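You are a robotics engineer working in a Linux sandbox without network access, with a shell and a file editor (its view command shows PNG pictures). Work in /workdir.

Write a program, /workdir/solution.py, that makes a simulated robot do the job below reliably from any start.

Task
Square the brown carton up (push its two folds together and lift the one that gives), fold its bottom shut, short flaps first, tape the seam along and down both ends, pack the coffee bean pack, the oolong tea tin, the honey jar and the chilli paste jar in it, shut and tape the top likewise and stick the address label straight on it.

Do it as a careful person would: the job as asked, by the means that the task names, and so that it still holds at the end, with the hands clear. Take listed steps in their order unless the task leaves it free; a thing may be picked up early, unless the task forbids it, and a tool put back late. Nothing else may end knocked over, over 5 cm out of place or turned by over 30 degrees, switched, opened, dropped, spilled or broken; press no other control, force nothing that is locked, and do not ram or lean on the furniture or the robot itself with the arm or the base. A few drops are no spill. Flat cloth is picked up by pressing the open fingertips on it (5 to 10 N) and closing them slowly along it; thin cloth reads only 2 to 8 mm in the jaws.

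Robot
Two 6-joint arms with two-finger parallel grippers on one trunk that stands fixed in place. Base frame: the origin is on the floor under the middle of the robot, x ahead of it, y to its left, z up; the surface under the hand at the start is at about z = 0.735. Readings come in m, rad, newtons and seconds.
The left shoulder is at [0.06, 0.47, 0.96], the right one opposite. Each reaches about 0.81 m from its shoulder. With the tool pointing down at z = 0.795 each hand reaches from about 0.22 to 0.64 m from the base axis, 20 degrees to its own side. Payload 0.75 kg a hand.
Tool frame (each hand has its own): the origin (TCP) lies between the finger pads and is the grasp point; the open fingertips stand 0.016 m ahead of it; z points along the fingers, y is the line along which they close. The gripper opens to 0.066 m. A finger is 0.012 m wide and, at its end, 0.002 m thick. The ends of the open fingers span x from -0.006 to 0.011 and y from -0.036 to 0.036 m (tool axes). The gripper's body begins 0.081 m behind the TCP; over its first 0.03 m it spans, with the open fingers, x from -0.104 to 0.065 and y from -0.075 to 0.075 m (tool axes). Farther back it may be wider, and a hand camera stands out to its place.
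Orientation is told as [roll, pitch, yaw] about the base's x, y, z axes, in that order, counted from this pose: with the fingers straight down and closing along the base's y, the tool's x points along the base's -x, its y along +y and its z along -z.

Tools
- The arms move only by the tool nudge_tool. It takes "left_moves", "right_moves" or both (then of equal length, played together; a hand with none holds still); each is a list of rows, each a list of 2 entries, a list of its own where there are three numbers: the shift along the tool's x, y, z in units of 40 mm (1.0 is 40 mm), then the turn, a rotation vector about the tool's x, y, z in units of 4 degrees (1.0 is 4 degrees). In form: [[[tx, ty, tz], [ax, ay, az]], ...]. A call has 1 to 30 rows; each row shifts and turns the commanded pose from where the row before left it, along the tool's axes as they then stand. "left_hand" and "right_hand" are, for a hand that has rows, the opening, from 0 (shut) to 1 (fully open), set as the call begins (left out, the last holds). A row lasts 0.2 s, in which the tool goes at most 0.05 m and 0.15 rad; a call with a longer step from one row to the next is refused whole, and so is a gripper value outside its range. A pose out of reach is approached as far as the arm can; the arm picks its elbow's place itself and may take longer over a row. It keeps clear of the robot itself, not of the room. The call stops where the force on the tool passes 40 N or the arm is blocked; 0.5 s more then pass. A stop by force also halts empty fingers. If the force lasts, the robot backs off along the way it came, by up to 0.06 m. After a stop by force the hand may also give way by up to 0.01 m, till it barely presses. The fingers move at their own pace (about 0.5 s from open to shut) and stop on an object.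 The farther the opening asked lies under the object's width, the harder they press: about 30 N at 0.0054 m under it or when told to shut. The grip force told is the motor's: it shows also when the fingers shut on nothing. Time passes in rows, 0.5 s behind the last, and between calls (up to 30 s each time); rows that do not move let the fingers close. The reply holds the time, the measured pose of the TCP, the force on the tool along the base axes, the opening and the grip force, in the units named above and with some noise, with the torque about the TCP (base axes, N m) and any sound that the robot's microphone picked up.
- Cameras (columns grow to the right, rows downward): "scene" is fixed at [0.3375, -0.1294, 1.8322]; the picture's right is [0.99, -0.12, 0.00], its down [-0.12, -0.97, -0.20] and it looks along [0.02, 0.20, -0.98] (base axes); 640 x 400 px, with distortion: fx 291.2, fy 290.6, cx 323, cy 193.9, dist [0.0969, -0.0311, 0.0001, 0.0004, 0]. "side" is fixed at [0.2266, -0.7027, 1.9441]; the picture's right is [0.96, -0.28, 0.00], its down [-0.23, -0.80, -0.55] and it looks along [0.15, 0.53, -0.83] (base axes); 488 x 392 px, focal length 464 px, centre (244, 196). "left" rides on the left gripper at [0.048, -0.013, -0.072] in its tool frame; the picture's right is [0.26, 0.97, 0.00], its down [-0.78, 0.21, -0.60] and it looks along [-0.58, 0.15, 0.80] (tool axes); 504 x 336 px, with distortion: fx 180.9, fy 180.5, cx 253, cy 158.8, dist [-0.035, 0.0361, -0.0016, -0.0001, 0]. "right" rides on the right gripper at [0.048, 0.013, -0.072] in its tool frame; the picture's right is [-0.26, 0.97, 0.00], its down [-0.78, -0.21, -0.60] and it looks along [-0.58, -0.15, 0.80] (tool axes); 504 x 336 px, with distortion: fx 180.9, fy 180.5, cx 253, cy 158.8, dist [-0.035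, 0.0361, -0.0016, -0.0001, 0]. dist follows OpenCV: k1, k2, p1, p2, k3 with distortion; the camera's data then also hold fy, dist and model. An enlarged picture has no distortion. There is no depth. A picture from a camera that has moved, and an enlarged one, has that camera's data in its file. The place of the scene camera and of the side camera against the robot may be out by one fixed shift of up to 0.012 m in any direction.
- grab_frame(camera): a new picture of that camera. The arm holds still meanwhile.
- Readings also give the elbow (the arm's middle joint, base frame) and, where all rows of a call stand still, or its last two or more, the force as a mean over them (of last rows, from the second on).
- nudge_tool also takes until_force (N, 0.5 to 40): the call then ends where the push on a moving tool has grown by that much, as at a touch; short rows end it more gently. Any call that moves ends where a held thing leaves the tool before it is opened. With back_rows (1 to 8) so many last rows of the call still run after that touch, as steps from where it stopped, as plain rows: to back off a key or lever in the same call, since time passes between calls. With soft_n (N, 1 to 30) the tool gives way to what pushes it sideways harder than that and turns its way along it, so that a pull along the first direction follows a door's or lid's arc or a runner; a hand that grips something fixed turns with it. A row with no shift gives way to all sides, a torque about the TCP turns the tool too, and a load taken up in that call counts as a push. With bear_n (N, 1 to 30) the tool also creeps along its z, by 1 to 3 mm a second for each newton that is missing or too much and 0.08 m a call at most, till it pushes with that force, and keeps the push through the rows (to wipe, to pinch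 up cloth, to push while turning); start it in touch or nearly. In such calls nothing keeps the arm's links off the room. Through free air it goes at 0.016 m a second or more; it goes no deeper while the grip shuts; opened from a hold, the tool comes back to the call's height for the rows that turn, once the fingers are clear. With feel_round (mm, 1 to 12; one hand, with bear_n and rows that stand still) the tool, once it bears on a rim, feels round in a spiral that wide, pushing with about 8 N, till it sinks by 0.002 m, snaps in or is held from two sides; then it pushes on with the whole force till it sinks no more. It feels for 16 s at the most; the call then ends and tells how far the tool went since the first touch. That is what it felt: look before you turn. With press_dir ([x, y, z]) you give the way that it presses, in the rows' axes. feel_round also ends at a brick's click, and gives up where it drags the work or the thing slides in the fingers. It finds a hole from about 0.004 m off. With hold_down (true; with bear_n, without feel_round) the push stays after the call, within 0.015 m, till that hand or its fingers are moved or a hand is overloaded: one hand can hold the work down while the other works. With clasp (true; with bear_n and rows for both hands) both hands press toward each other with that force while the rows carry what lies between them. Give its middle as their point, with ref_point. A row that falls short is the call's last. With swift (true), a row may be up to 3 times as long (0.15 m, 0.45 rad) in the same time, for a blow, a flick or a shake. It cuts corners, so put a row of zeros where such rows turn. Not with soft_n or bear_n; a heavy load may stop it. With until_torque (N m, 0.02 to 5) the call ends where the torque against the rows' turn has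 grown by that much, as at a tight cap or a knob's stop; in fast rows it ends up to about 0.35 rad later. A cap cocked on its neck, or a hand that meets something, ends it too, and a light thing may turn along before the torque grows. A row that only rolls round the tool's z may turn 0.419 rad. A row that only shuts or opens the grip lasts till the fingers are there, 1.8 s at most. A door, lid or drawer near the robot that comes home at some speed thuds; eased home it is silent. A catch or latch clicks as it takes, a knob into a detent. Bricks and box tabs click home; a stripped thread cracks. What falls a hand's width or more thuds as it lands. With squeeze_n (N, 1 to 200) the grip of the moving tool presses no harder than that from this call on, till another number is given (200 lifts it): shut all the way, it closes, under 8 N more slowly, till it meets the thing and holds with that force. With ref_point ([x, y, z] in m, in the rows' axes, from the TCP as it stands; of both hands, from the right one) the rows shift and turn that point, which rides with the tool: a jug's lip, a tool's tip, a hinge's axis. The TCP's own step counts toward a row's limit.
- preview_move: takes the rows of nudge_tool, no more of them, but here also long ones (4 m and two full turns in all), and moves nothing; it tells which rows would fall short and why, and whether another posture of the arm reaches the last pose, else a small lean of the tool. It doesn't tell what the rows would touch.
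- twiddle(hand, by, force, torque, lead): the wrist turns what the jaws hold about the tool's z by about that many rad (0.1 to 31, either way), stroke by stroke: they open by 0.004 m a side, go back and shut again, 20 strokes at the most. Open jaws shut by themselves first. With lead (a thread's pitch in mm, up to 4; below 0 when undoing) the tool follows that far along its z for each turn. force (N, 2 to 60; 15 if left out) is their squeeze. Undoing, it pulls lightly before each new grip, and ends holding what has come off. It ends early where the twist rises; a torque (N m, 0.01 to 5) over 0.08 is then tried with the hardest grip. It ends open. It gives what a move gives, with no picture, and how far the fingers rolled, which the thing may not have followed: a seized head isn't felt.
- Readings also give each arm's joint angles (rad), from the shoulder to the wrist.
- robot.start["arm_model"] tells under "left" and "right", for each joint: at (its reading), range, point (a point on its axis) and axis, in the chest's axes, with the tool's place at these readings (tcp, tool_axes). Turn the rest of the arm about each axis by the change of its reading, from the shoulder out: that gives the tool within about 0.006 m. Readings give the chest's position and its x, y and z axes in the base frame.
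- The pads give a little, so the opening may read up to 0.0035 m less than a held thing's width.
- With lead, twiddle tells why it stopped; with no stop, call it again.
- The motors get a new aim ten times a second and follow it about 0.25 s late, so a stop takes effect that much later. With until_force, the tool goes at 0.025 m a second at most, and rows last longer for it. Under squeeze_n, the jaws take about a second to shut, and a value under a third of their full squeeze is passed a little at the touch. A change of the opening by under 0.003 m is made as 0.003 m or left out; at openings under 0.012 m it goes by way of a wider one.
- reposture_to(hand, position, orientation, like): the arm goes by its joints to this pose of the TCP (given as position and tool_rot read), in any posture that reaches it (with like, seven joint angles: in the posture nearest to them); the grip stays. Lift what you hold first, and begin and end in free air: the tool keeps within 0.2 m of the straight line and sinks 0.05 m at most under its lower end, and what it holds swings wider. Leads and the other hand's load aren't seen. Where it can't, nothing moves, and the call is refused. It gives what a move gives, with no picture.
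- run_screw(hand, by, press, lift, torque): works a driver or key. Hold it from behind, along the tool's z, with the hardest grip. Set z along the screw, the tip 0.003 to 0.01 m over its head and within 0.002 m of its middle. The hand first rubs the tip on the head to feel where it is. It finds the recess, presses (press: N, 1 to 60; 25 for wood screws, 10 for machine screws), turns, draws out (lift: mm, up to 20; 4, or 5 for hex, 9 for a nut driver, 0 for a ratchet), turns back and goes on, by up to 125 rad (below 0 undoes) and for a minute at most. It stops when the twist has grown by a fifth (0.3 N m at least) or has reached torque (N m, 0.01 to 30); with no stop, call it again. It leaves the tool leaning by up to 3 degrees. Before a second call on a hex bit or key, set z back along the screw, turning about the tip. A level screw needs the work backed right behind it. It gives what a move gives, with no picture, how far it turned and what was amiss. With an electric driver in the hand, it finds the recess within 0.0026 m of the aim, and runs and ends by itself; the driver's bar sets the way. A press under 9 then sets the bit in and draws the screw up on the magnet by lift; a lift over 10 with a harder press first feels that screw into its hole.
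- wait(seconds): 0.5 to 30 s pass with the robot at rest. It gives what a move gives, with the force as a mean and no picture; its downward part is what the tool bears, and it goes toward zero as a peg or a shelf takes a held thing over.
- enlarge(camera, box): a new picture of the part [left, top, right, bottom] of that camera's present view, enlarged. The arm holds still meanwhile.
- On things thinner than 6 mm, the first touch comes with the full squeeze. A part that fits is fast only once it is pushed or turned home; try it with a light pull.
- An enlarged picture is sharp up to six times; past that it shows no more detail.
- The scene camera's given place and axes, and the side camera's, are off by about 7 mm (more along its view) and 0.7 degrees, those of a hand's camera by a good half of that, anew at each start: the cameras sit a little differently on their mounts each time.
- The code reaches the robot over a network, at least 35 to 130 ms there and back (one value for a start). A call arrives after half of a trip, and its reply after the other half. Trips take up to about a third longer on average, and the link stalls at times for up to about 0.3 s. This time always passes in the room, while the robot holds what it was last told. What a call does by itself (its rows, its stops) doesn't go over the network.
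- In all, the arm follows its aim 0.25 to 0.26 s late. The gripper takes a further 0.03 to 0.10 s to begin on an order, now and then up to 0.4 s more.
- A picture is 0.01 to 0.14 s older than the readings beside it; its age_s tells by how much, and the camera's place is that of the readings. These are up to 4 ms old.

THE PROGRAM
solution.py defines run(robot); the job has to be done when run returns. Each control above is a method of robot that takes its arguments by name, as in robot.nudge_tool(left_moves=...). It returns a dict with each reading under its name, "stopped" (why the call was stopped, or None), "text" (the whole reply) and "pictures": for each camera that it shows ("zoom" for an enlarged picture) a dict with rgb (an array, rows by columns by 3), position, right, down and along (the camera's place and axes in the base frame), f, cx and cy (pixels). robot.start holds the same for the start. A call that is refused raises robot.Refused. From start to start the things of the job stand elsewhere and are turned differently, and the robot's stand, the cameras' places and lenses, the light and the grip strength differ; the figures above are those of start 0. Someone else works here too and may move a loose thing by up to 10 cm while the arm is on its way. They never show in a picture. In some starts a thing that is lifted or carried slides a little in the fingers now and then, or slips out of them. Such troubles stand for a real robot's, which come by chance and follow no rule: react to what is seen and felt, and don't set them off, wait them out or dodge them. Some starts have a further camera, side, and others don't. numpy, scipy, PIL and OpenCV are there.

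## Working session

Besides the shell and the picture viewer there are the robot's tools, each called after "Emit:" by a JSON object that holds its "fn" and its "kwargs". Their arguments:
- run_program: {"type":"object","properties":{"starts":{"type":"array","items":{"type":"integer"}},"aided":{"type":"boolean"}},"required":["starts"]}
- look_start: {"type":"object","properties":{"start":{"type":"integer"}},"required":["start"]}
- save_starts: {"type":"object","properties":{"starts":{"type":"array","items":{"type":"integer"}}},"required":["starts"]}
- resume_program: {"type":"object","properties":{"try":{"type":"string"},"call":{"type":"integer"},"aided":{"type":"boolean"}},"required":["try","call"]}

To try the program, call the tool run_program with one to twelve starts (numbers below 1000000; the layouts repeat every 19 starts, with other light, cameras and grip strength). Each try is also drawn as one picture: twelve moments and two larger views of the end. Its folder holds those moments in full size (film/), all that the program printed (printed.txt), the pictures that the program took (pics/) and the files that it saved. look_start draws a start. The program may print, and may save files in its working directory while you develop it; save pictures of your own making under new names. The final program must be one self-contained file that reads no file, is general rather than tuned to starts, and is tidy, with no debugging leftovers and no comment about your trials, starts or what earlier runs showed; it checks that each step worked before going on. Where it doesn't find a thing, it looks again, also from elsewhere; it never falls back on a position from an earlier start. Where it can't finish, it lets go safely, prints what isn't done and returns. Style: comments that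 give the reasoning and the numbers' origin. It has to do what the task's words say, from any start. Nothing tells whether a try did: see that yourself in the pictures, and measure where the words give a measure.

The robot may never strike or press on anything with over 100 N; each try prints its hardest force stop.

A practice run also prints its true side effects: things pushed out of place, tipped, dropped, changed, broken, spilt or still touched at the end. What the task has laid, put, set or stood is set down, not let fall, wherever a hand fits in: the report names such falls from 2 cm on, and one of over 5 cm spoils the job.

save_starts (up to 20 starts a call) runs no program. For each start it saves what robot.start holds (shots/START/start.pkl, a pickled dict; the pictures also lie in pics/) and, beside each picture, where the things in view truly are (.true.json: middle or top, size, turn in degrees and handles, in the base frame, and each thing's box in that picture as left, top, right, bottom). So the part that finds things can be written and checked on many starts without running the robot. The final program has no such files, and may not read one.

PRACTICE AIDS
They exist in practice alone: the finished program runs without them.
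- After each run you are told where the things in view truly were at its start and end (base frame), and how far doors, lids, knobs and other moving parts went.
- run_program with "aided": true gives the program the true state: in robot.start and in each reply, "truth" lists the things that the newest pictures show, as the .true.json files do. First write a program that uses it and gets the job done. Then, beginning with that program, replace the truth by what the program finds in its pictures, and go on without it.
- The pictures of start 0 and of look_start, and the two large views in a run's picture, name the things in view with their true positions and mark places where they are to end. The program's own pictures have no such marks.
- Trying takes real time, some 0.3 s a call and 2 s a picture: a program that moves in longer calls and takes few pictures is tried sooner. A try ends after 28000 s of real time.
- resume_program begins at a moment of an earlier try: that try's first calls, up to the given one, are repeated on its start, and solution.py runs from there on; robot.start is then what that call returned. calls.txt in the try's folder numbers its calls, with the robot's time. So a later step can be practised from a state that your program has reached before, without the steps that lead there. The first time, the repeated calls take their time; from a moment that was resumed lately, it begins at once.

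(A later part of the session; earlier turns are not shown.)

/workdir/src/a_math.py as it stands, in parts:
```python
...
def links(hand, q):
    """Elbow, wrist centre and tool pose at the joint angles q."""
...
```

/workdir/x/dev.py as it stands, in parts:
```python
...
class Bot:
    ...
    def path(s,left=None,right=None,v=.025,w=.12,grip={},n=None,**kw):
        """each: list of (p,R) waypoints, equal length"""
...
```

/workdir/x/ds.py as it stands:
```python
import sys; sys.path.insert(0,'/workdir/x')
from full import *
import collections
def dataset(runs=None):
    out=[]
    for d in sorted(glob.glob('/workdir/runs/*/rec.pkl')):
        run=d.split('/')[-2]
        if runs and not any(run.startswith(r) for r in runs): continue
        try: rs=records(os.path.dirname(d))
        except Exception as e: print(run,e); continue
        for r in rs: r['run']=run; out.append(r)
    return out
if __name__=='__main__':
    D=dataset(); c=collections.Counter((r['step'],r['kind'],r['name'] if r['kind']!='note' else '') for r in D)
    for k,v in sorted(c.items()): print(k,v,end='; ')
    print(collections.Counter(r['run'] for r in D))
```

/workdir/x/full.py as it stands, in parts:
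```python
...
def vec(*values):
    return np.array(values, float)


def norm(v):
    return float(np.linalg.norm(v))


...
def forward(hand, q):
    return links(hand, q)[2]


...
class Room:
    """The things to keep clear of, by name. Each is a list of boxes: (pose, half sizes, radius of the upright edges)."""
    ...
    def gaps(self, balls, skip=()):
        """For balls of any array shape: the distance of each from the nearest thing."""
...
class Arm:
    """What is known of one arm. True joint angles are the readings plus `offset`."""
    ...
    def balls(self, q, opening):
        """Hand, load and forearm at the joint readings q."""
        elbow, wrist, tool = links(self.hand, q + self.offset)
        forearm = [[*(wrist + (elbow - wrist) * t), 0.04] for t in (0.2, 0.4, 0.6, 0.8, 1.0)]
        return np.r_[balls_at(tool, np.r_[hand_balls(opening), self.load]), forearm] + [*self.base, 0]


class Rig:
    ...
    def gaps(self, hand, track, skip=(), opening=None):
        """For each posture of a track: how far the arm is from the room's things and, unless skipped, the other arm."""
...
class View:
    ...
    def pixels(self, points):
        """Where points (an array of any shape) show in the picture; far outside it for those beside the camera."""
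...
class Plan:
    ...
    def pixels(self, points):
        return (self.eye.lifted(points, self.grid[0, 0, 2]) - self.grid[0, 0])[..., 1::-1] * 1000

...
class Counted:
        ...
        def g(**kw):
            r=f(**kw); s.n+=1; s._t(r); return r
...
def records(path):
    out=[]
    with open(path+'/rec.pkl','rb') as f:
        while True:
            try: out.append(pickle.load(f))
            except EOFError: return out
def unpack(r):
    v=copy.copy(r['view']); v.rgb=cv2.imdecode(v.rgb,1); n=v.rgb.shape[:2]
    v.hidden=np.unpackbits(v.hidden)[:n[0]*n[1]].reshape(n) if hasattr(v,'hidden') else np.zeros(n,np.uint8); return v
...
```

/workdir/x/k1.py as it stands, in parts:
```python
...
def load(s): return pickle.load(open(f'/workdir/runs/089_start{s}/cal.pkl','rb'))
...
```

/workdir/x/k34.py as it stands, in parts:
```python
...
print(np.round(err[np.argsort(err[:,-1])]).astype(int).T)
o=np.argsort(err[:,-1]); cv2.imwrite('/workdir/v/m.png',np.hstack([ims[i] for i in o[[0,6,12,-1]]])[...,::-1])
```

```bash
cd /workdir
rm -rf x/src_101; cp -r src x/src_101; for s in 0 1 3 16; do echo == $s; grep -a "!!\|RIPS\|REVIEW\|label\|DONE" runs/101_start$s/log.txt | grep -v "CHOICE\|STOCK" | sed 's/array//g; s/  */ /g; s/\[ /[/g' | cut -c1-170 | head -32; done
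```

```text
== 0
 CARTON #97 [0.31, 0.32] [0.406 0.001 0.812] yaw 0.2 tilt 90 skew 12 up [0 0 0 0] low [0 0 0 0] !! err [1 8 0 6 -2 -1 -1 0]
 CARTON #118 [0.22, 0.06, 0.22] [0.309 -0.005 0.912] yaw 1.6 tilt 0 skew 3 up [8 -23 -1 2] low [0 0 0 0] !! err [4 -1 1 1 7 -24 -2 3]
 CARTON #210 [0.2, 0.22] [0.404 0.018 0.912] yaw 2.8 tilt 0 skew 2 up [76 79 51 49] low [0 0 0 0] !! err [0 0 -1 1 -12 -11 -39 -41]
 RIPS 2 [1. -6. -5.]
 RIPS 4 [-1. -1. 8.]
 CARTON #254 [0.19] [0.398 0.023 0.912] yaw 1.7 tilt 0 skew 2 up [78 79 75 68] low [0 0 0 0] !! err [0 -1 0 0 -12 -11 -15 0]
 CARTON #266 [0.21, 0.08] [0.4 0.019 0.912] yaw -261.7 tilt 0 skew 3 up [94 72 88 83] low [0 0 0 0] !! err [2 1 0 1 3 -19 -2 -7]
 CARTON #272 [0.17, 0.16] [0.401 0.019 0.912] yaw -179.4 tilt 0 skew 1 up [93 76 67 77] low [0 0 0 0] !! err [0 1 0 -1 3 -15 -23 -13]
 CARTON #299 WIDE [0.16, 0.21] [0.405 0.013 0.912] yaw 1.4 tilt 0 skew 1 up [48 95 88 77] low [0 0 0 0] !! err [0 -1 0 0 -42 4 -2 -13]
 RIPS 2 [2. -7. -6.]
 RIPS 4 [1. 0. 11.]
 CARTON #349 [0.23] [0.399 0.02 0.912] yaw -0.8 tilt 0 skew 1 up [47 104 67 68] low [0 0 0 0] !! err [0 0 0 0 -43 13 -23 -22]
 CARTON #364 [0.31, 0.16] [0.425 0.029 0.813] yaw -2.1 tilt 90 skew 5 up [0 0 0 0] low [90 90 90 90] !! err [2 9 -1 6 1 0 0 0]
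 RIPS 2 [1. -7. -3.]
 RIPS 4 [2. 0. 10.]
 CARTON #629 [0.19] [0.4 0.017 0.838] yaw -3.7 tilt 0 skew 0 up [92 78 79 83] low [90 90 90 90] !! err [0 -1 0 0 2 -12 -11 -7]
 CARTON #655 [0.18, 0.18] [0.405 0.019 0.838] yaw -1.4 tilt 0 skew -2 up [91 79 81 73] low [90 90 90 90] !! err [1 0 0 -2 1 -11 -9 -16]
 CARTON #681 WIDE [0.19, 0.24] [0.407 0.014 0.838] yaw -1.2 tilt 0 skew -0 up [48 92 82 77] low [90 90 90 90] !! err [-1 -1 0 0 -42 2 -8 0]
 RIPS 2 [-1. -8. -6.]
 RIPS 4 [3. -3. 9.]
 CARTON #723 [0.22] [0.405 0.019 0.838] yaw -2.1 tilt 0 skew 0 up [47 100 74 52] low [90 90 90 90] !! err [0 1 0 0 -43 10 -16 -38]
STEP label
 SEEN label 0.9 [0.449 -0.399 0.81 ] 1 moved [0. -0. 0.] err [0.2 1.3 0.3] 
 LOOK still label 0.38 [-1. 1.]
 > #735 label up: [0.405 0.018 0.838] yaw -2.1 tilt 0 skew -0 up [90 90 90 90] low [90 90 90 90] label [0.4319, -0.3963, 0.878] -89.2 46 [0.839, 0.917] [2 0 7] [-3 3 -1] 
 CARTON #739 [0.22] [0.405 0.019 0.838] yaw -1.9 tilt 0 skew -0 up [47 97 71 71] low [90 90 90 90] !! err [0 0 0 0 -43 7 -19 -19]
 > #748 label laid: [0.405 0.019 0.838] yaw -1.9 tilt 0 skew -0 up [90 90 90 90] low [90 90 90 90] label [0.3709, 0.0178, 0.854] -3.2 8 [0.84, 0.868] [2 0 11] [1 1 0] [0.
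 > #757 label free: [0.405 0.019 0.838] yaw -2.1 tilt 0 skew -0 up [90 90 90 90] low [90 90 90 90] label [0.372, 0.0129, 0.84] -3.2 0 [0.84, 0.841] [-1 -1 2] [0 0 2] [0.0
CK label 765 t 1302.5
DONE
== 1
 !! ['begin', 'travel', 'swing'] ['right hand out of reach, approached as far as the arm can: row 5 (row 5: joint 6 at its end (1 is at the shoulder); short by 0.009 m an
 CARTON #210 [0.33, 0.26] [0.406 0.016 0.912] yaw 2.9 tilt 0 skew 4 up [101 80 84 107] low [0 0 0 0] !! err [0 -1 0 2 12 -11 -6 17]
 RIPS 3 [1. -7. -8.]
 RIPS 5 [1. -2. 9.]
 RIPS 2 [1. -5. -5.]
 RIPS 4 [-1. -1. 9.]
 !! ['begin', 'travel', 'swing'] ['right hand out of reach, approached as far as the arm can: row 3 (row 3: joint 6 at its end (1 is at the shoulder); short by 0.004 m an
 RIPS 2 [1. -6. -4.]
 RIPS 4 [1. -1. 9.]
 RIPS 2 [2. -7. -6.]
 RIPS 4 [-1. -1. 9.]
STEP label
 SEEN label 0.96 [0.391 -0.454 0.81 ] 0 moved [-0. -0. 0.] err [-0.3 1.3 -0.4] 
 LOOK still label 0.37 [-2. -1.]
 > #760 label up: [0.409 0.017 0.838] yaw 1.5 tilt 0 skew -1 up [90 90 90 90] low [90 90 90 90] label [0.3764, -0.4545, 0.881] -75.6 52 [0.83, 0.932] [-4 -1 3] [-2 4 2] [
 > #772 label laid: [0.409 0.016 0.838] yaw 1.4 tilt 0 skew -1 up [90 90 90 90] low [90 90 90 90] label [0.3654, 0.0144, 0.86] 15.4 18 [0.839, 0.881] [-4 -1 4] [0 0 0] [0
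 > #781 label free: [0.408 0.016 0.838] yaw 1.4 tilt 0 skew -1 up [90 90 90 90] low [90 90 90 90] label [0.3755, 0.0055, 0.841] 4.4 0 [0.84, 0.842] [-1 0 -2] [1 0 2] [0.0
CK label 788 t 1388.4
DONE
== 3
 CARTON #183 [0.25, 0.23, 0.18] [0.403 -0.017 0.912] yaw 2.5 tilt 0 skew 1 up [44 73 79 80] low [0 0 0 0] !! err [-1 0 0 0 -1 22 -8 -8]
 CARTON #199 [0.25, 0.25] [0.4 0.017 0.912] yaw 0.7 tilt 0 skew 1 up [44 83 79 78] low [0 0 0 0] !! err [-1 0 0 0 -1 33 -8 -8]
 RIPS 2 [2. -6. -6.]
 RIPS 4 [1. -1. 9.]
 CARTON #281 [0.21, 0.18] [0.401 0.019 0.912] yaw -177.6 tilt 0 skew -1 up [80 81 82 120] low [0 0 0 0] !! err [0 0 0 -1 -11 -9 -8 30]
 RIPS 2 [1. -5. -4.]
 RIPS 5 [1. -1. 9.]
 CARTON #344 [0.24] [0.404 0.017 0.912] yaw 3.2 tilt 0 skew -1 up [59 85 78 107] low [0 0 0 0] !! err [0 -2 1 0 -32 -6 -12 17]
 RIPS 2 [1. -6. -3.]
 RIPS 4 [1. 1. 7.]
 CARTON #649 [0.2] [0.4 0.021 0.838] yaw 2.0 tilt 0 skew -0 up [79 85 79 121] low [90 90 90 90] !! err [-1 -1 1 -1 -11 -5 -11 31]
 CARTON #660 [0.19, 0.12] [0.402 0.019 0.838] yaw -262.8 tilt 0 skew -1 up [90 80 72 131] low [90 90 90 90] !! err [-1 0 0 -1 0 -10 -18 41]
 CARTON #670 [0.23, 0.09] [0.435 0.019 0.838] yaw -183.0 tilt 0 skew -1 up [82 60 81 139] low [90 90 90 90] !! err [1 0 0 -1 -8 -30 -9 49]
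 CARTON #681 [0.2, 0.21] [0.407 0.017 0.838] yaw 1.9 tilt 0 skew -1 up [58 80 84 157] low [90 90 90 90] !! err [0 -1 0 -1 -32 -10 -6 67]
 RIPS 2 [3. -5. -5.]
 RIPS 4 [1. 1. 9.]
 CARTON #749 [0.21] [0.408 0.016 0.838] yaw 1.3 tilt 0 skew -0 up [58 121 85 80] low [90 90 90 90] !! err [0 -1 0 -1 -32 31 -5 -10]
STEP label
 SEEN label 0.98 [0.393 -0.459 0.81 ] 0 moved [-0. -0. 0.] err [-0.5 -0.2 0.2] 
 LOOK still label 0.37 [-1. -0.]
 !! ['attempt', 'stick_label', 'settle'] ['stopped in row 2 (right hand): the force on the tool passed its limit at 43 N (the readings are from after the stop); the comma
 !! ['attempt', 'stick_label', 'play'] ['stopped in row 3 (right hand): the force on the tool passed its limit at 66 N (the readings are from after the stop); the command
 !! MISHAP label a hand has met something
 REVIEW label 0.2 [7. 14.]
 SEEN WIDE label 0.96 [0.398 -0.45 0.81 ] 9 moved [6. 9. 0.] err [0. 0. 0.5] 
 SEEN label 0.96 [0.398 -0.45 0.81 ] 10 moved [0. 0. 0.] err [0.1 0.1 0.7] 
 LOOK still label 0.35 [-1. -0.]
 > #781 label up: [0.409 0.017 0.838] yaw 1.4 tilt 0 skew 0 up [56 120 81 90] low [90 90 90 90] label [0.3821, -0.4525, 0.876] -71.2 52 [0.827, 0.925] [2 3 5] [-1 0 0] [0
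 > #792 label laid: [0.409 0.017 0.838] yaw 1.4 tilt 0 skew 0 up [90 90 90 90] low [90 90 90 90] label [0.3698, 0.0175, 0.858] 9.8 12 [0.84, 0.877] [2 3 5] [1 1 1] [0.065
 > #802 label free: [0.409 0.017 0.838] yaw 1.4 tilt 0 skew 0 up [90 90 90 90] low [90 90 90 90] label [0.3737, 0.0075, 0.84] 2.8 0 [0.84, 0.841] [1 -2 -1] [0 1 3] [0.0, 
CK label 810 t 1434.9
DONE
== 16
 CARTON #97 [0.19, 0.05, 0.19] [0.296 -0.024 0.912] yaw 1.6 tilt 0 skew 3 up [-3 2 1 -2] low [0 0 0 0] !! err [-8 3 0 -1 -3 1 0 -2]
 RIPS 3 [2. -5. -7.]
 RIPS 5 [1. -2. 10.]
 CARTON #255 [0.2, 0.12] [0.4 0.021 0.912] yaw -262.0 tilt 0 skew -1 up [76 79 69 140] low [0 0 0 0] !! err [1 0 -1 -1 -14 -11 -21 50]
 CARTON #263 [0.24, 0.14] [0.402 0.022 0.912] yaw -182.0 tilt 0 skew 0 up [74 53 82 137] low [0 0 0 0] !! err [0 1 0 0 -16 -37 -8 47]
 !! MOVED carton 0.13 0.24 3 0.5
 CARTON #269 [0.24] [0.402 0.023 0.912] yaw -1.9 tilt 0 skew -0 up [53 74 77 122] low [0 0 0 0] !! err [-1 2 0 0 -37 -16 -13 32]
 RIPS 3 [1. -6. -4.]
 RIPS 4 [0. -1. 10.]
 CARTON #332 [0.2] [0.403 0.021 0.912] yaw -1.3 tilt 0 skew 1 up [100 79 73 130] low [0 0 0 0] !! err [1 0 0 1 10 -12 -17 40]
 CARTON #527 [0.2, 0.23, 0.14] [0.409 0.018 0.838] yaw -1.3 tilt 0 skew 2 up [44 103 93 96] low [90 90 90 90] !! err [-1 0 0 2 -2 52 6 9]
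 CARTON #542 [0.23, 0.23] [0.41 0.043 0.838] yaw -0.1 tilt 0 skew -2 up [44 106 80 89] low [90 90 90 90] !! err [-1 -1 0 -2 -2 55 -7 2]
 RIPS 2 [2. -9. -4.]
 RIPS 4 [2. -1. 10.]
 CARTON #600 [0.2] [0.41 0.045 0.838] yaw 0.6 tilt 0 skew 2 up [91 72 79 123] low [90 90 90 90] !! err [0 0 1 2 1 -18 -11 33]
 CARTON #611 [0.25, 0.16] [0.405 0.045 0.838] yaw -263.5 tilt 0 skew 0 up [79 53 69 135] low [90 90 90 90] !! err [0 -2 0 0 -11 -38 -21 45]
 CARTON #621 [0.2, 0.08] [0.437 0.048 0.838] yaw -186.5 tilt 0 skew -1 up [73 55 83 118] low [90 90 90 90] !! err [0 1 -1 -1 -17 -35 -6 28]
 CARTON #630 [0.19, 0.19] [0.441 0.049 0.838] yaw -0.6 tilt 0 skew 0 up [53 62 66 98] low [90 90 90 90] !! err [-1 2 1 0 -37 -28 -24 8]
 CARTON #642 [0.2, 0.2] [0.401 0.047 0.838] yaw 1.4 tilt 0 skew 0 up [53 76 66 75] low [90 90 90 90] !! err [0 1 2 0 -38 -14 -24 -14]
 RIPS 2 [3. -9. -5.]
 RIPS 5 [0. -0. 10.]
STEP label
 SEEN label 0.94 [0.444 -0.353 0.81 ] 0 moved [-0. -0. 0.] err [-0. -0.8 -0.5] 
 LOOK still label 0.35 [-1. 0.]
 > #722 label up: [0.401 0.045 0.838] yaw -0.3 tilt 0 skew -0 up [90 90 87 90] low [90 90 90 90] label [0.4305, -0.3563, 0.873] -90.5 53 [0.829, 0.916] [0 0 1] [0 -3 -1] 
 CARTON #726 [0.2] [0.402 0.046 0.838] yaw 0.5 tilt 0 skew 1 up [54 129 78 109] low [90 90 90 90] !! err [0 0 1 1 -37 38 0 19]
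 > #734 label laid: [0.401 0.046 0.838] yaw -0.4 tilt 0 skew -0 up [90 90 90 90] low [90 90 90 90] label [0.3681, 0.0471, 0.853] 0.5 0 [0.84, 0.866] [0 0 0] [0 0 -1] [0.0
 > #744 label free: [0.402 0.047 0.838] yaw -0.5 tilt 0 skew -0 up [90 90 90 90] low [90 90 90 90] label [0.3691, 0.0442, 0.841] 0.5 0 [0.84, 0.842] [-2 -1 -1] [1 1 3] [0
CK label 751 t 1364.2
DONE
```

View /workdir/runs/101_start0/film.png

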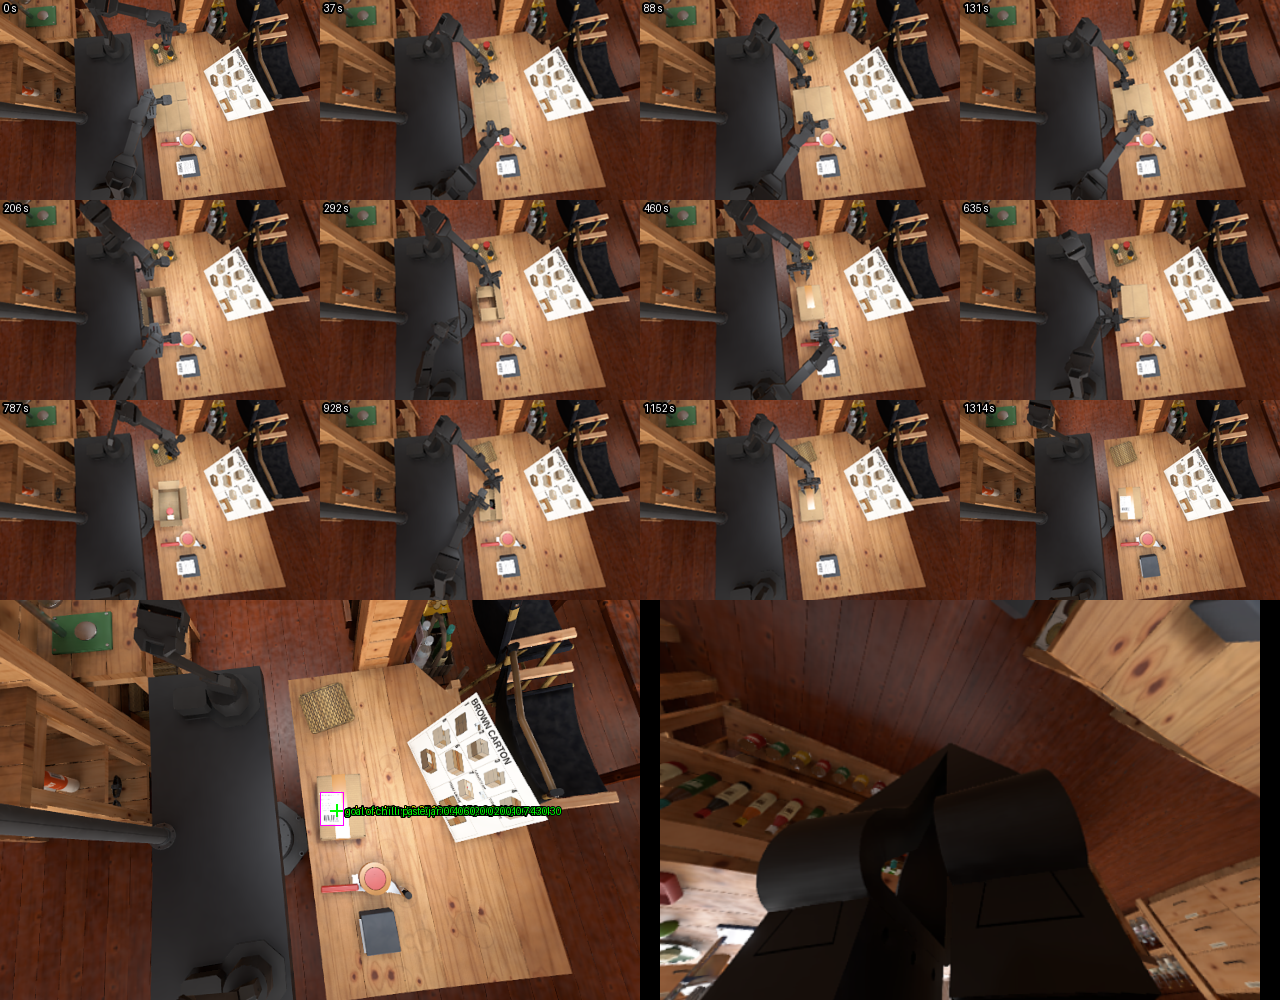

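```bash
cd /workdir && cat > x/pics.py <<'EOF'
import sys; sys.path.insert(0,'/workdir/x')
from ds import *
def sheet(items,cols=4,w=380,out='/workdir/v/m.png'):
    "items: (label, rgb)"
    tiles=[]
    for lab,im in items:
        im=np.ascontiguousarray(np.uint8(np.clip(im,0,255))); h=int(w*im.shape[0]/im.shape[1]); im=cv2.resize(im,(w,h),interpolation=cv2.INTER_AREA)
        cv2.putText(im,lab,(3,13),0,.42,(0,0,0),3); cv2.putText(im,lab,(3,13),0,.42,(255,255,0),1); tiles.append(im)
    H=max(t.shape[0] for t in tiles); rows=-(-len(tiles)//cols); S=np.zeros((H*rows,w*cols,3),np.uint8)
    for i,t in enumerate(tiles): S[i//cols*H:i//cols*H+t.shape[0],i%cols*w:i%cols*w+w]=t
    cv2.imwrite(out,S[...,::-1])
def crop(v,centre,r):
    c=v.pixels(vec(*centre)); s=int(norm(v.pixels(vec(*centre)+X*r)-c)); x,y=int(c[0]),int(c[1])
    return v.rgb[max(y-s,0):y+s,max(x-s,0):x+s]
if __name__=='__main__':
    # pics.py cols w RUN_start:filter ... ; filter = python expr on kind,name,step,n
    items=[]
    for a in sys.argv[3:]:
        run,f=a.split(':',1)
        for r in records('/workdir/runs/'+run):
            if eval(f,dict(r)):
                v=unpack(r); rad=float(os.environ.get('R',0))
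                items.append((f"{run[9:]} #{r['n']} {r['step']} {r['name']}",crop(v,(r['true'] or r['guess']).top[0],rad) if rad else v.rgb))
    sheet(items,int(sys.argv[1]),int(sys.argv[2]))
EOF
R=.15 python3 x/pics.py 4 300 $(for s in 0 1 3 16; do echo "101_start$s:name=='taped'and'b'==step[-1]or(name=='end')or(step=='lay')and(kind=='look')and(true.lies())"; done)
```

```text
(no output)
```

View /workdir/v/m.png

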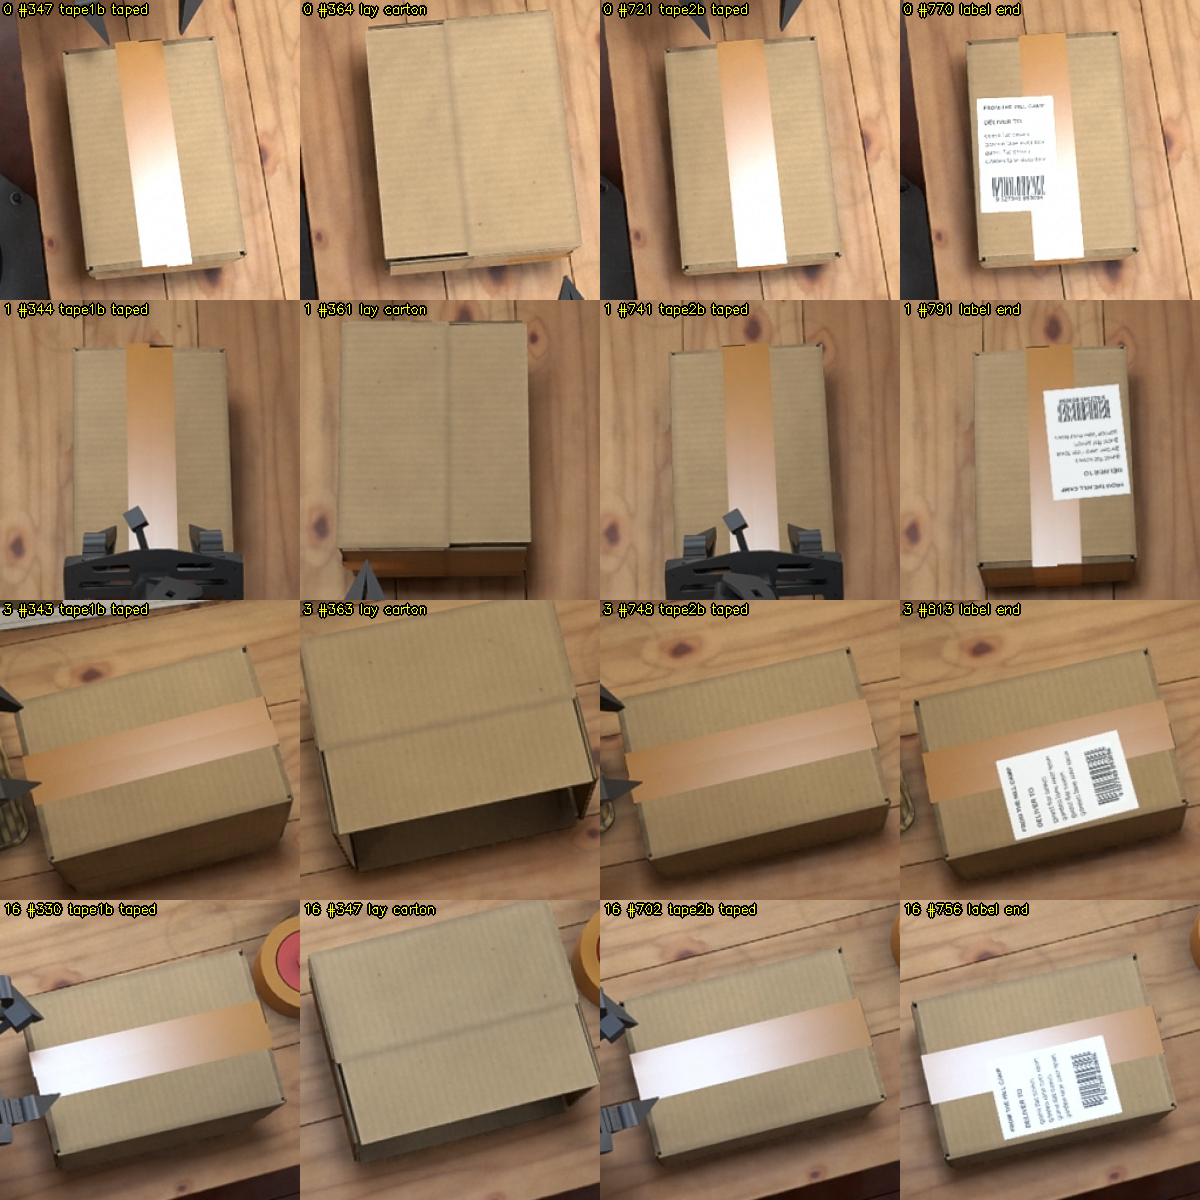

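```bash
cd /workdir && C=210 ./S 101 square 26 2 6; grep -a -A7 "STEP label" runs/101_start3/log.txt | cut -c1-250 | tail -4;  grep -a -B3 "MISHAP label" runs/101_start3/log.txt | cut -c1-250 | head -3
```

```text
== 2
STEP square
 CARTON #14 [0.32] [0.358 0.002 0.741] yaw -4.6 tilt 90 skew 88 no truth
 FIT [-0.0135] -0.4
 SLIDE [-45. -20. 0.] 18 [0.0079]
 CARTON #27 [0.32] [0.319 -0.029 0.741] yaw 12.7 tilt 90 skew 88 err [0 0 0 0 0 0 0 0]
 FIT [0.0055] 0.34
 SLIDE [0. 0. 0.] 3 [0.0115]
 CARTON #37 [0.32] [0.321 -0.03 0.741] yaw 15.5 tilt 90 skew 88 err [0 0 0 0 0 0 0 0]
 FIT [0.0113] 0.94
 CHOICE squeeze the folds 0.94 (0, -0.03, 1)
 SET [2.4 -2. ] 376.6 [-0.5 -0.4 0.5] [-0.1 1. 0.1] [-1. 2. 2.] [-2. -0. 2.]
 FLAT 365.7 [6.8 2.7 0.3] [5.5 -5.4 -1.2] [2. 7. 9.] [1. -5. 2.]
 PUSH 12 4.4 365.1 [-4. 5.3 -1.8] [7. -15.7 -2.5] [-8. 13. 10.] [3. -12. -2.]
 PUSH 17 6.7 361.4 [-4.1 8.9 -3.9] [9.9 -17.6 -2.4] [-8. 17. 7.] [3. -14. -1.]
 > #57 20: [0.329 -0.028 0.76 ] yaw 14.7 tilt 91 skew 74 [-4 8 -4] [10 -17 -3] [0.0659, 0.0659]
 > #59 60: [0.32 0.007 0.802] yaw 13.9 tilt 90 skew 34 [-1 3 -2] [6 -8 -1] [0.0659, 0.0659]
 CARTON #63 [0.34, 0.13, 0.12, 0.33, 0.34, 0.34] [0.327 -0.025 0.761] yaw 13.8 tilt 90 skew 73 no truth
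 CHOICE open the carton out 0.1 (0.06, -0.03, 1, 20, 12)
 > #80 42: [0.327 -0.026 0.761] yaw 13.7 tilt 91 skew 73 [0 -1 1] [0 0 0] [0.0659, 0.04]
#81 t=148.1 l [0.267 0.11 0.786] e[3 3 -8] r[3. 1.4 -0.1] F[-0.3 3. 1.8] w0.0659 0.3 q[0.93 0.41 2.3 -0.97 -0.35 0.65]
#81 t=148.1 r [0.339 -0.083 0.886] e[16 -35 13] r[-0.4 1.1 -0.9] F[4.1 -0.3 1. ] w0.0411 2.4 q[0.77 0.25 1.85 0.31 0.71 0.31]
 !! ['square', 'open_out', 'play'] ["left hand out of reach, approached as far as the arm can: row 28 (row 28: the arm would meet the robot's body; short by 0.005 m and 0.035 rad)"]
 !! MISHAP square a hand has met something
 > #82 mishap: [0.311 -0.015 0.812] yaw 12.5 tilt 90 skew 11 up [0 0 2 0] [0 0 0] [0 0 0] [0.0659, 0.0411]
 CARTON #90 WIDE [0.36] [0.304 0.005 0.768] yaw 11.7 tilt 90 skew 67 no truth
 CHOICE open the carton out -0.4 None
== 6
STEP square
 CARTON #14 [0.22] [0.399 0.148 0.741] yaw -0.5 tilt 90 skew 88 no truth
 FIT [-0.0073] -0.4
 SLIDE [-60. -10. 0.] 12 [0.012]
 CARTON #27 [0.22] [0.35 0.129 0.741] yaw 10.3 tilt 90 skew 88 err [1 0 0 0 0 0 0 0]
 FIT [0.0008] 0.61
 CHOICE squeeze the folds 0.61 (0.09, -0.03, 1)
 SET [0.1 -2.4] 379.8 [-2. 0.2 0.1] [0.5 -1.2 -0.1] [-0. -0. 1.] [4. 4. -2.]
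 FLAT 367.4 [-1.3 4.7 -0.3] [1.9 -5.1 -0. ] [-3. 5. 4.] [4. -2. -1.]
 PUSH 12 0.5 363.3 [1.2 3.8 -0.8] [11.6 -15.9 -3.9] [-4. 10. 10.] [1. -10. -1.]
 > #45 20: [0.361 0.128 0.761] yaw 12.4 tilt 90 skew 73 [2 3 -1] [12 -16 -5] [0.0659, 0.0659]
 > #47 60: [0.353 0.078 0.804] yaw 10.8 tilt 90 skew 32 [0 4 -4] [2 -4 1] [0.0659, 0.0659]
 CARTON #51 [0.32, 0.15, 0.13, 0.32, 0.32, 0.32] [0.36 0.132 0.76 ] yaw 10.5 tilt 90 skew 74 no truth
 CHOICE open the carton out -0.4 None
WHY open the carton out -0.86 ((0.105), -0.03, 1, 20, 12) | left slack 0.42 @16/21 oolong -10@5 b13
 !! MISHAP square there is no room or reach to open the carton out
 > #52 mishap: ? [-1 -4 -5] [2 6 -3] [0.0659, 0.0659]
 CHOICE open the carton out -0.4 None
WHY open the carton out -0.86 ((0.105), -0.03, 1, 20, 12) | left slack 0.42 @16/21 oolong -10@5 b13
 !! MISHAP square there is no room or reach to open the carton out
 > #53 mishap: ? [-1 -4 -5] [2 6 -3] [0.0659, 0.0659]
 CHOICE open the carton out -0.4 None
WHY open the carton out -0.86 ((0.105), -0.03, 1, 20, 12) | left slack 0.42 @16/21 oolong -10@5 b13
 !! MISHAP square there is no room or reach to open the carton out
 > #54 mishap: ? [-1 -4 -5] [2 6 -3] [0.0659, 0.0659]
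 CHOICE open the carton out -0.4 None
   LOOK still label 0.37 [-1. -0.]
#761 t=1346.6 r [ 0.339 -0.466  0.821] e[-2 -4  1] r[ 0.1  0.2 -0.7] F[-13.3  -4.9  13.2] w0.0241 0.0 q[-0.5   0.15  2.75  1.85  0.75 -1.23]
   !! ['attempt', 'stick_label', 'settle'] ['stopped in row 2 (right hand): the force on the tool passed its limit at 43 N (the readings are from after the stop); the commanded pose is now the measured one']
#762 t=1347.6 r [ 0.339 -0.466  0.827] e[ 0 -5 -1] r[-0.2 -0.7 -0.7] F[-0.9  0.4  1.1] w0.0 15.3 q[-0.5   0.13  2.75  1.86  0.75 -1.23]
   !! ['attempt', 'stick_label', 'settle'] ['stopped in row 2 (right hand): the force on the tool passed its limit at 43 N (the readings are from after the stop); the commanded pose is now the measured one']
#762 t=1347.6 r [ 0.339 -0.466  0.827] e[ 0 -5 -1] r[-0.2 -0.7 -0.7] F[-0.9  0.4  1.1] w0.0 15.3 q[-0.5   0.13  2.75  1.86  0.75 -1.23]
   !! ['attempt', 'stick_label', 'play'] ['stopped in row 3 (right hand): the force on the tool passed its limit at 66 N (the readings are from after the stop); the commanded pose is now the measured one']
```

```bash
cd /workdir && C=200 ./S 101 coffee 12 7; C=230 ./S 101 long1 30 9
```

```text
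== 7
STEP coffee
 CARTON #380 [0.26] [0.4 0.046 0.838] yaw -4.2 tilt 0 skew -1 up [-27 -28 -30 -32] low [90 90 90 90] err [1 2 0 0 -1 -2 2 -1]
 SEEN coffee bean pack 0.52 [0.206 0.51 0.74 ] 90 moved [1. -58. 0.] err [-168.4 -20.5 -62.6] !!
 SEEN WIDE coffee bean pack 0.64 [0.206 0.49 0.74 ] 90 moved [1. -78. 0.] err [-168.4 -40.5 -62.6] !!
 !! MOVED coffee bean pack 0.23 [-5. -16.]
 SEEN coffee bean pack 0.66 [0.206 0.485 0.74 ] 90 moved [0. -5. 0.] err [-168.4 -45.5 -62.6] !!
 !! MOVED coffee bean pack 0.22 [-6. -18.]
 SEEN coffee bean pack 0.65 [0.206 0.488 0.74 ] 90 moved [0. 3. 0.] err [-168.4 -42.5 -62.6] !!
 !! MISHAP coffee the fingers do not hold what they should
 > #401 mishap: [0.4 0.044 0.838] yaw -3.8 tilt 0 skew -0 up [-27 -26 -31 -32] low [90 90 90 90][[0.3744, 0.5305, 0.779], np.float64(-27.4), 0)] [-1 -1 -1] [1 -2 1] [0.0, 0.0]
 CARTON #405 WIDE [0.24] [0.4 0.046 0.838] yaw -4.1 tilt 0 skew -1 up [-70 -27 -30 -31] low [90 90 90 90] no truth
 REVIEW coffee bean pack 0.12 [-14. -10.]
== 9
STEP long1
 CHOICE take the far flap 0.77 (-1, -1)
 > #138 forked: [0.393 -0.013 0.912] yaw 2.0 tilt 0 skew 3 up [-1 -1 91 110] low [0 2 0 0] [-7 -7 -4] [-9 6 -12] [0.0026, 0.0]
#139 t=245.9 l [0.466 0.078 0.923] e[-1 -2 40] r[-6.4 3.8 3.2] F[-1.6 3.9 6.7] w0.0045 25.1 q[0.69 0.31 1.86 -1.31 -0.28 0.38]
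 !! ['attempt', 'fold_long'] ['stopped in row 13 (left hand): the arm was blocked; the commanded pose is now the measured one']
 !! MISHAP long1 a hand has met something
 > #140 mishap: [0.412 -0.018 0.935] yaw 8.0 tilt 23 skew 3 up [8 0 94 111] low [0 -56 -20 0] [0 0 0] [2 -1 0] [0.0045, 0.0]
 CARTON #150 WIDE [0.24] [0.402 0.097 0.912] yaw 15.1 tilt 0 skew 4 up [0 5 55 64] no truth
 CHOICE take the far flap 0.83 (-1, -1)
 > #166 forked: [0.404 0.093 0.911] yaw 15.4 tilt 2 skew 3 up [-1 2 87 102] low [0 -25 -5 0] [2 -2 2] [-6 2 -8] [0.0029, 0.0]
 > #169 right off: [0.408 0.093 0.911] yaw 16.6 tilt 2 skew 3 up [35 -1 88 98] low [1 0 -7 0] [2 -1 4] [2 1 1] [0.0035, 0.0]
 > #176 near shut: [0.409 0.092 0.911] yaw 16.2 tilt 2 skew 1 up [37 90 90 90] low [1 -25 -9 0] [3 -1 3] [2 3 19] [0.0032, 0.0]
 > #184 far shut: [0.408 0.092 0.91 ] yaw 16.2 tilt 2 skew 2 up [90 90 90 90] low [0 -25 -9 0] [4 -1 10] [1 3 19] [0.0, 0.0]
 CARTON #188 [0.28, 0.28, 0.24] [0.407 0.091 0.912] yaw 16.8 tilt 0 skew 1 up [46 49 70 63] err [-1 -1 0 0 1 -3 -18 -24] low [0 -25 -7 0]
STEP tape1a
 CARTON #201 [0.19, 0.15] [0.436 0.022 0.912] yaw 1.8 tilt 0 skew 1 up [46 53 71 59] err [-1 0 0 0 1 1 -17 -28] low [0 -25 -7 0]
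 CARTON #210 [0.19, 0.19] [0.401 0.022 0.912] yaw -0.1 tilt 0 skew 0 up [45 54 67 56] err [-2 0 0 0 0 3 -20 -31]
 SEEN gun 0.97 [0.532 -0.295 0.764] 2 moved [0. -0. 0.] err None 
 CHOICE take the tape gun 0.82 0
 GUN 0.32 phi 23 [-5. 1.] [-3. 0.] [0 0 -2 1 -1 -3]
 CARTON #233 [0.25, 0.14] [0.404 0.021 0.912] yaw 0.2 tilt 0 skew 1 up [91 87 80 111] err [2 -2 0 1 0 -3 -10 21]
 GUN 0.30 phi 24 [-4. -0.] [-3. 1.] [-1 0 -2 1 -2 -1]
 RIPS 0 [-8. 3. -38.]
 > #246 rolled: [0.401 0.024 0.91 ] yaw -0.2 tilt 2 skew 0 up [90 90 90 90] low [2 0 -6 0] [4 -4 16] [-8 3 -38] [0.0646, 0.023]
 GUN 0.29 phi 21 [-4. -3.] [-1. 6.] [-2 -1 1 -1 1 1]
 #250 heard: rip
 GUN 0.25 phi 22 [-6. -2.] [-2. 0.] [-2 -1 0 0 -1 0]
 #253 heard: rip
 #254 heard: rip
 #257 heard: rip
```

```bash
cd /workdir && cat > x/t5.py <<'EOF'
import sys; sys.path.insert(0,'/workdir/x')
from ds import *
def moves(run):
    out=[]
    with open(f'/workdir/runs/{run}/moves.pkl','rb') as f:
        while True:
            try: out.append(pickle.load(f))
            except EOFError: return out
if __name__=='__main__':
    M=[m for d in glob.glob('/workdir/runs/101_*') for m in moves(d.split('/')[-1])]
    q=np.array([m[2] for m in M]); F=np.array([norm(m[5]) for m in M]); 
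    for lo in np.arange(1.8,2.9,.1):
        k=(q[:,2]>lo)&(q[:,2]<lo+.1)
        if k.any(): print('q3 %.1f n %d F med %.0f p90 %.0f max %.0f'%(lo,k.sum(),np.median(F[k]),np.percentile(F[k],90),F[k].max()))
    room=Room(); G=[]
    for m in M:
        a=Arm(m[0],m[2]); B=a.balls(m[2],.03); g=room.gaps(B,('table','mast')); G.append((g.min(),g.argmin()))
    G=np.array(G); print('platform gaps',[(round(g*1000),int(b)) for g,b in G[np.argsort(G[:,0])[:25]]])
    for h,qq in (('left',vec(0.93,0.41,2.3,-0.97,-0.35,0.65)),('right',vec(-0.5,0.15,2.75,1.85,0.75,-1.23))):
        B=Arm(h,qq).balls(qq,.066); g=room.gaps(B,('table','mast')); print(h,np.round(np.sort(g)[:3]*1000),np.argsort(g)[:3],B[g.argmin()],links(h,qq)[1])
EOF
python3 x/t5.py; grep -ah -B2 "robot's body" runs/*/log.txt | cut -c1-170 | head -12; grep -n "def slack" -A8 src/a_math.py; grep -n "^LIMITS\|^RANGE\|^LOW\|^HIGH" -A2 src/a_math.py
```

```text
q3 1.8 n 359 F med 4 p90 6 max 23
q3 1.9 n 375 F med 3 p90 7 max 35
q3 2.0 n 350 F med 3 p90 6 max 25
q3 2.1 n 223 F med 3 p90 6 max 25
q3 2.2 n 121 F med 3 p90 6 max 34
q3 2.3 n 80 F med 4 p90 7 max 24
q3 2.4 n 76 F med 4 p90 8 max 11
q3 2.5 n 30 F med 5 p90 11 max 11
q3 2.6 n 96 F med 7 p90 11 max 13
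q3 2.7 n 45 F med 4 p90 8 max 33
q3 2.8 n 4 F med 3 p90 3 max 3
platform gaps [(-35, 6), (-28, 6), (-27, 6), (-10, 7), (8, 19), (8, 14), (10, 17), (10, 19), (10, 17), (11, 14), (11, 19), (11, 19), (12, 19), (12, 7), (12, 17), (13, 19), (13, 19), (13, 19), (13, 19), (13, 19), (13, 19), (13, 17), (14, 19), (14, 19), (14, 17)]
left [ 4. 15. 21.] [10  9  8] [0.1997 0.1467 0.8549 0.026 ] [0.2394 0.2294 0.9387]
right [48. 49. 55.] [19 18 17] [ 0.2144 -0.5543  0.9564  0.04  ] [ 0.2144 -0.5543  0.9564]
   CHOICE tape the top 1.0 -5
#223 t=357.6 r [ 0.41  -0.143  1.119] e[ -63  -33 -330] r[143.8  22.3 -31. ] F[ -1.7 -10.9  -2.2] w0.0217 33.0 q[ 1.2   0.65  2.3  -2.07  1.09 -0.66]
   !! ['tape', 'strip', 'swing'] ["right hand out of reach, approached as far as the arm can: row 22 (row 22: the arm would meet the robot's body; short by 0.017 m and 0.
   REFUSED reposture right [ 1.1337  0.0728  1.927  -1.7842  1.1146  2.0853] [ 1.1969  0.65    2.2983 -2.0722  1.0873 -0.6598] it found no way there; nothing moved
#224 t=358.5 r [ 0.41  -0.143  1.119] e[ -63  -33 -330] r[143.8  22.3 -31. ] F[ -1.6 -10.   -1.9] w0.0217 33.0 q[ 1.2   0.65  2.3  -2.07  1.09 -0.66]
   !! ['tape', 'strip', 'swing'] ["right hand out of reach, approached as far as the arm can: row 1 (row 1: the arm would meet the robot's body; short by 0.025 m and 0.12
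   REFUSED reposture right [ 1.1337  0.0728  1.927  -1.7842  1.1146  2.0853] [ 1.1973  0.6507  2.2979 -2.072   1.0873 -0.6595] it found no way there; nothing moved
#225 t=359.5 r [ 0.41  -0.143  1.119] e[ -63  -33 -330] r[143.8  22.2 -31.1] F[ -2.1 -10.8  -1.5] w0.0217 33.3 q[ 1.2   0.65  2.3  -2.07  1.09 -0.66]
   !! ['tape', 'strip', 'swing'] ["right hand out of reach, approached as far as the arm can: row 1 (row 1: the arm would meet the robot's body; short by 0.025 m and 0.12
--
   CHOICE tape the top 1.0 -5
#343 t=563.4 r [ 0.412 -0.053  1.121] e[ -23  -81 -313] r[124.   15.7 -14.3] F[-0.1 -2.2  2.4] w0.0 25.9 q[ 1.2   0.75  2.06 -1.97  1.16 -1.2 ]
197:def slack(q):
198-    """How far (rad) a posture is from the joints' ends, the stretched elbow and the straight (singular) wrist."""
199-    return float(min((q - JOINT_LOW).min(), (JOINT_HIGH - q).min(), q[2] - 0.36, abs(q[4]) - 0.1))
```

```bash
cd /workdir && C=200 ./S 101 carry1 10 9; python3 - <<'EOF'
import sys; sys.path.insert(0,'/workdir/x')
from t5 import *
np.set_printoptions(precision=2)
M=moves('101_start9')
# around the first fork
job,n,_=pickle.load(open('runs/101_start9/ck_short1.pkl','rb')); print({h:np.round(job.rig.arms[h].trim.T/DEG,2).tolist() for h in HANDS})
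g=job.rig.arms['left'].goal
i=max(k for k,m in enumerate(M) if m[0]=='left' and np.allclose(m[3],g))
for m in M[i:i+22]:
    t=forward(m[0],m[3])[0]; print(m[0][0],np.round(t,3),np.round((forward(m[0],m[2])[0]-t)*1000),'dq',np.round((m[2]-m[3])/DEG,1),'way',np.round(m[4]).astype(int),'F',np.round(m[5]),'q5 %.2f'%m[3][4])
EOF
python3 x/pics.py 3 400 "101_start9:130<n<152 and kind!='look'"
```

```text
== 9
STEP carry1
 CARTON #111 [0.25, 0.14] [0.4 -0.013 0.912] yaw 1.5 tilt 0 skew -0 up [-1 0 0 1] err [0 2 0 0 -1 -1 0 0]
STEP short1
 CARTON #122 [0.24, 0.2] [0.401 -0.012 0.912] yaw 1.5 tilt 0 skew 1 up [0 0 47 44] err [0 1 0 0 0 -1 2 1]
STEP long1
 CHOICE take the far flap 0.77 (-1, -1)
 > #138 forked: [0.393 -0.013 0.912] yaw 2.0 tilt 0 skew 3 up [-1 -1 91 110] low [0 2 0 0] [-7 -7 -4] [-9 6 -12] [0.0026, 0.0]
#139 t=245.9 l [0.466 0.078 0.923] e[-1 -2 40] r[-6.4 3.8 3.2] F[-1.6 3.9 6.7] w0.0045 25.1 q[0.69 0.31 1.86 -1.31 -0.28 0.38]
 !! ['attempt', 'fold_long'] ['stopped in row 13 (left hand): the arm was blocked; the commanded pose is now the measured one']
 !! MISHAP long1 a hand has met something
{'left': [[-0.16, 0.55, -0.49, -0.34, 0.49, 0.44], [-0.07, -0.0, -0.03, 0.05, 0.06, 0.02]], 'right': [[0.11, 0.73, -0.29, -0.53, -0.49, 0.51], [0.02, -0.0, 0.11, 0.09, -0.03, 0.1]]}
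l [0.4  0.16 1.02] [-1.  0.  2.] dq [ 0.1 -0.3  0.  -0.3  0.1  0.2] way [-1 -1  1 -1  1 -1] F [ 4. -2. -0.] q5 0.99
r [ 0.41 -0.12  1.01] [ 2. -1.  2.] dq [-0.1 -0.2 -0.3 -0.4 -0.1  0.5] way [-1 -1 -1 -1  1  1] F [-0.  0. -3.] q5 0.94
l [0.57 0.28 1.06] [-0.  2.  1.] dq [ 0.  -0.2  0.1 -2.7  0.4  3.1] way [-1 -1 -1 -1 -1 -1] F [ 0. -1. -1.] q5 0.15
l [0.58 0.25 1.12] [ 1.  2. -1.] dq [-0.1  0.  -0.3 -0.3  0.9  0.4] way [-1 -1 -1 -1 -1 -1] F [-0.  1. -1.] q5 -0.17
l [0.41 0.2  1.03] [ 4.  2. -3.] dq [-0.3  0.6 -0.3 -0.5  0.3  0.2] way [-1 -1 -1 -1 -1  1] F [ 0.  0. -1.] q5 -1.12
l [0.47 0.15 0.95] [ 3.  2. -7.] dq [-0.2  0.7 -0.1 -0.6  0.5  0.3] way [ 1  1 -1  1  1 -1] F [-3.  2.  1.] q5 -0.99
r [ 0.38 -0.15  0.97] [5. 3. 6.] dq [-0.2  0.3 -1.   1.   0.2 17.2] way [ 1 -1  1 -1 -1 -1] F [2. 2. 0.] q5 0.88
r [ 0.38 -0.15  0.97] [1. 0. 2.] dq [ 0.1 -0.1 -0.3 -0.3 -0.2 -0. ] way [ 1 -1  1 -1 -1 -1] F [ 4.  3. -1.] q5 0.88
l [0.47 0.15 0.95] [-1.  1.  0.] dq [-0.  -0.3  0.3 -0.1  0.   0.2] way [ 1 -1  1  1 -1 -1] F [ 5. -2. -1.] q5 -0.99
r [ 0.38 -0.15  0.97] [-2.  1. -2.] dq [ 0.1  0.2  0.2  0.3  0.3 -0.1] way [0 1 1 1 1 0] F [-1. -1. -0.] q5 0.88
r [ 0.38 -0.15  0.97] [-0.  0.  1.] dq [ 0.1 -0.1 -0.2 -0.4  0.   0.7] way [ 0 -1 -1 -1 -1  1] F [-0.  0. -2.] q5 0.88
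r [ 0.38 -0.15  0.97] [2. 1. 3.] dq [ 0.1 -0.3 -0.1 -0.  -0.4  0.3] way [ 0 -1 -1 -1 -1  1] F [ 1.  2. -2.] q5 0.88
l [0.47 0.08 0.92] [ 7.  6. 10.] dq [-0.8 -1.  -0.2 -0.5  0.   0.5] way [ 1  1 -1  1  1 -1] F [-2. 10.  8.] q5 -0.90
r [ 0.38 -0.09  0.93] [ 7. -4. 14.] dq [-0.8 -1.6 -0.   0.2 -0.3 -0.3] way [ 1  1  1  1 -1 -1] F [ -0. -13.  16.] q5 0.72
l [0.47 0.08 0.92] [7. 5. 8.] dq [-0.8 -0.6 -0.3  0.1 -0.  -0.1] way [ 1  1  1  1  0 -1] F [ 1. 11. 13.] q5 -0.90
r [ 0.38 -0.09  0.93] [ 7. -3. 13.] dq [-0.7 -1.5  0.   0.2 -0.4 -0. ] way [ 1  1  0 -1  1  1] F [ -1. -12.  19.] q5 0.72
l [0.47 0.08 0.92] [-7. -8. -3.] dq [ 1.   0.3  0.1  0.5  0.2 -0. ] way [ 1  1  1 -1  0  0] F [ 2. -2.  6.] q5 -0.90
r [ 0.38 -0.09  0.93] [ -9.   6. -11.] dq [ 1.2  1.4 -0.1 -0.1  0.   0.3] way [ 1  1  0 -1  1  0] F [ 0. -0.  4.] q5 0.72
l [0.47 0.08 0.92] [-7. -7. -3.] dq [ 1.   0.4  0.1  0.3  0.1 -0. ] way [ 1  1  1 -1  0  0] F [0. 2. 9.] q5 -0.90
l [0.47 0.08 0.92] [ 3. -0.  7.] dq [-0.1 -0.5 -0.4  0.1  0.1 -0.3] way [-1  1 -1 -1 -1  1] F [-3.  1. -3.] q5 -0.90
l [0.47 0.08 0.92] [3. 0. 7.] dq [-0.2 -0.5 -0.4  0.1  0.2 -0.4] way [-1  1 -1 -1 -1  1] F [-2.  1.  0.] q5 -0.90
l [0.47 0.15 0.99] [ 2. -0.  7.] dq [-0.3 -0.2 -0.5  0.9 -0.4 -0.8] way [-1 -1  1 -1 -1  1] F [ 4. -2. -2.] q5 -1.07
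```

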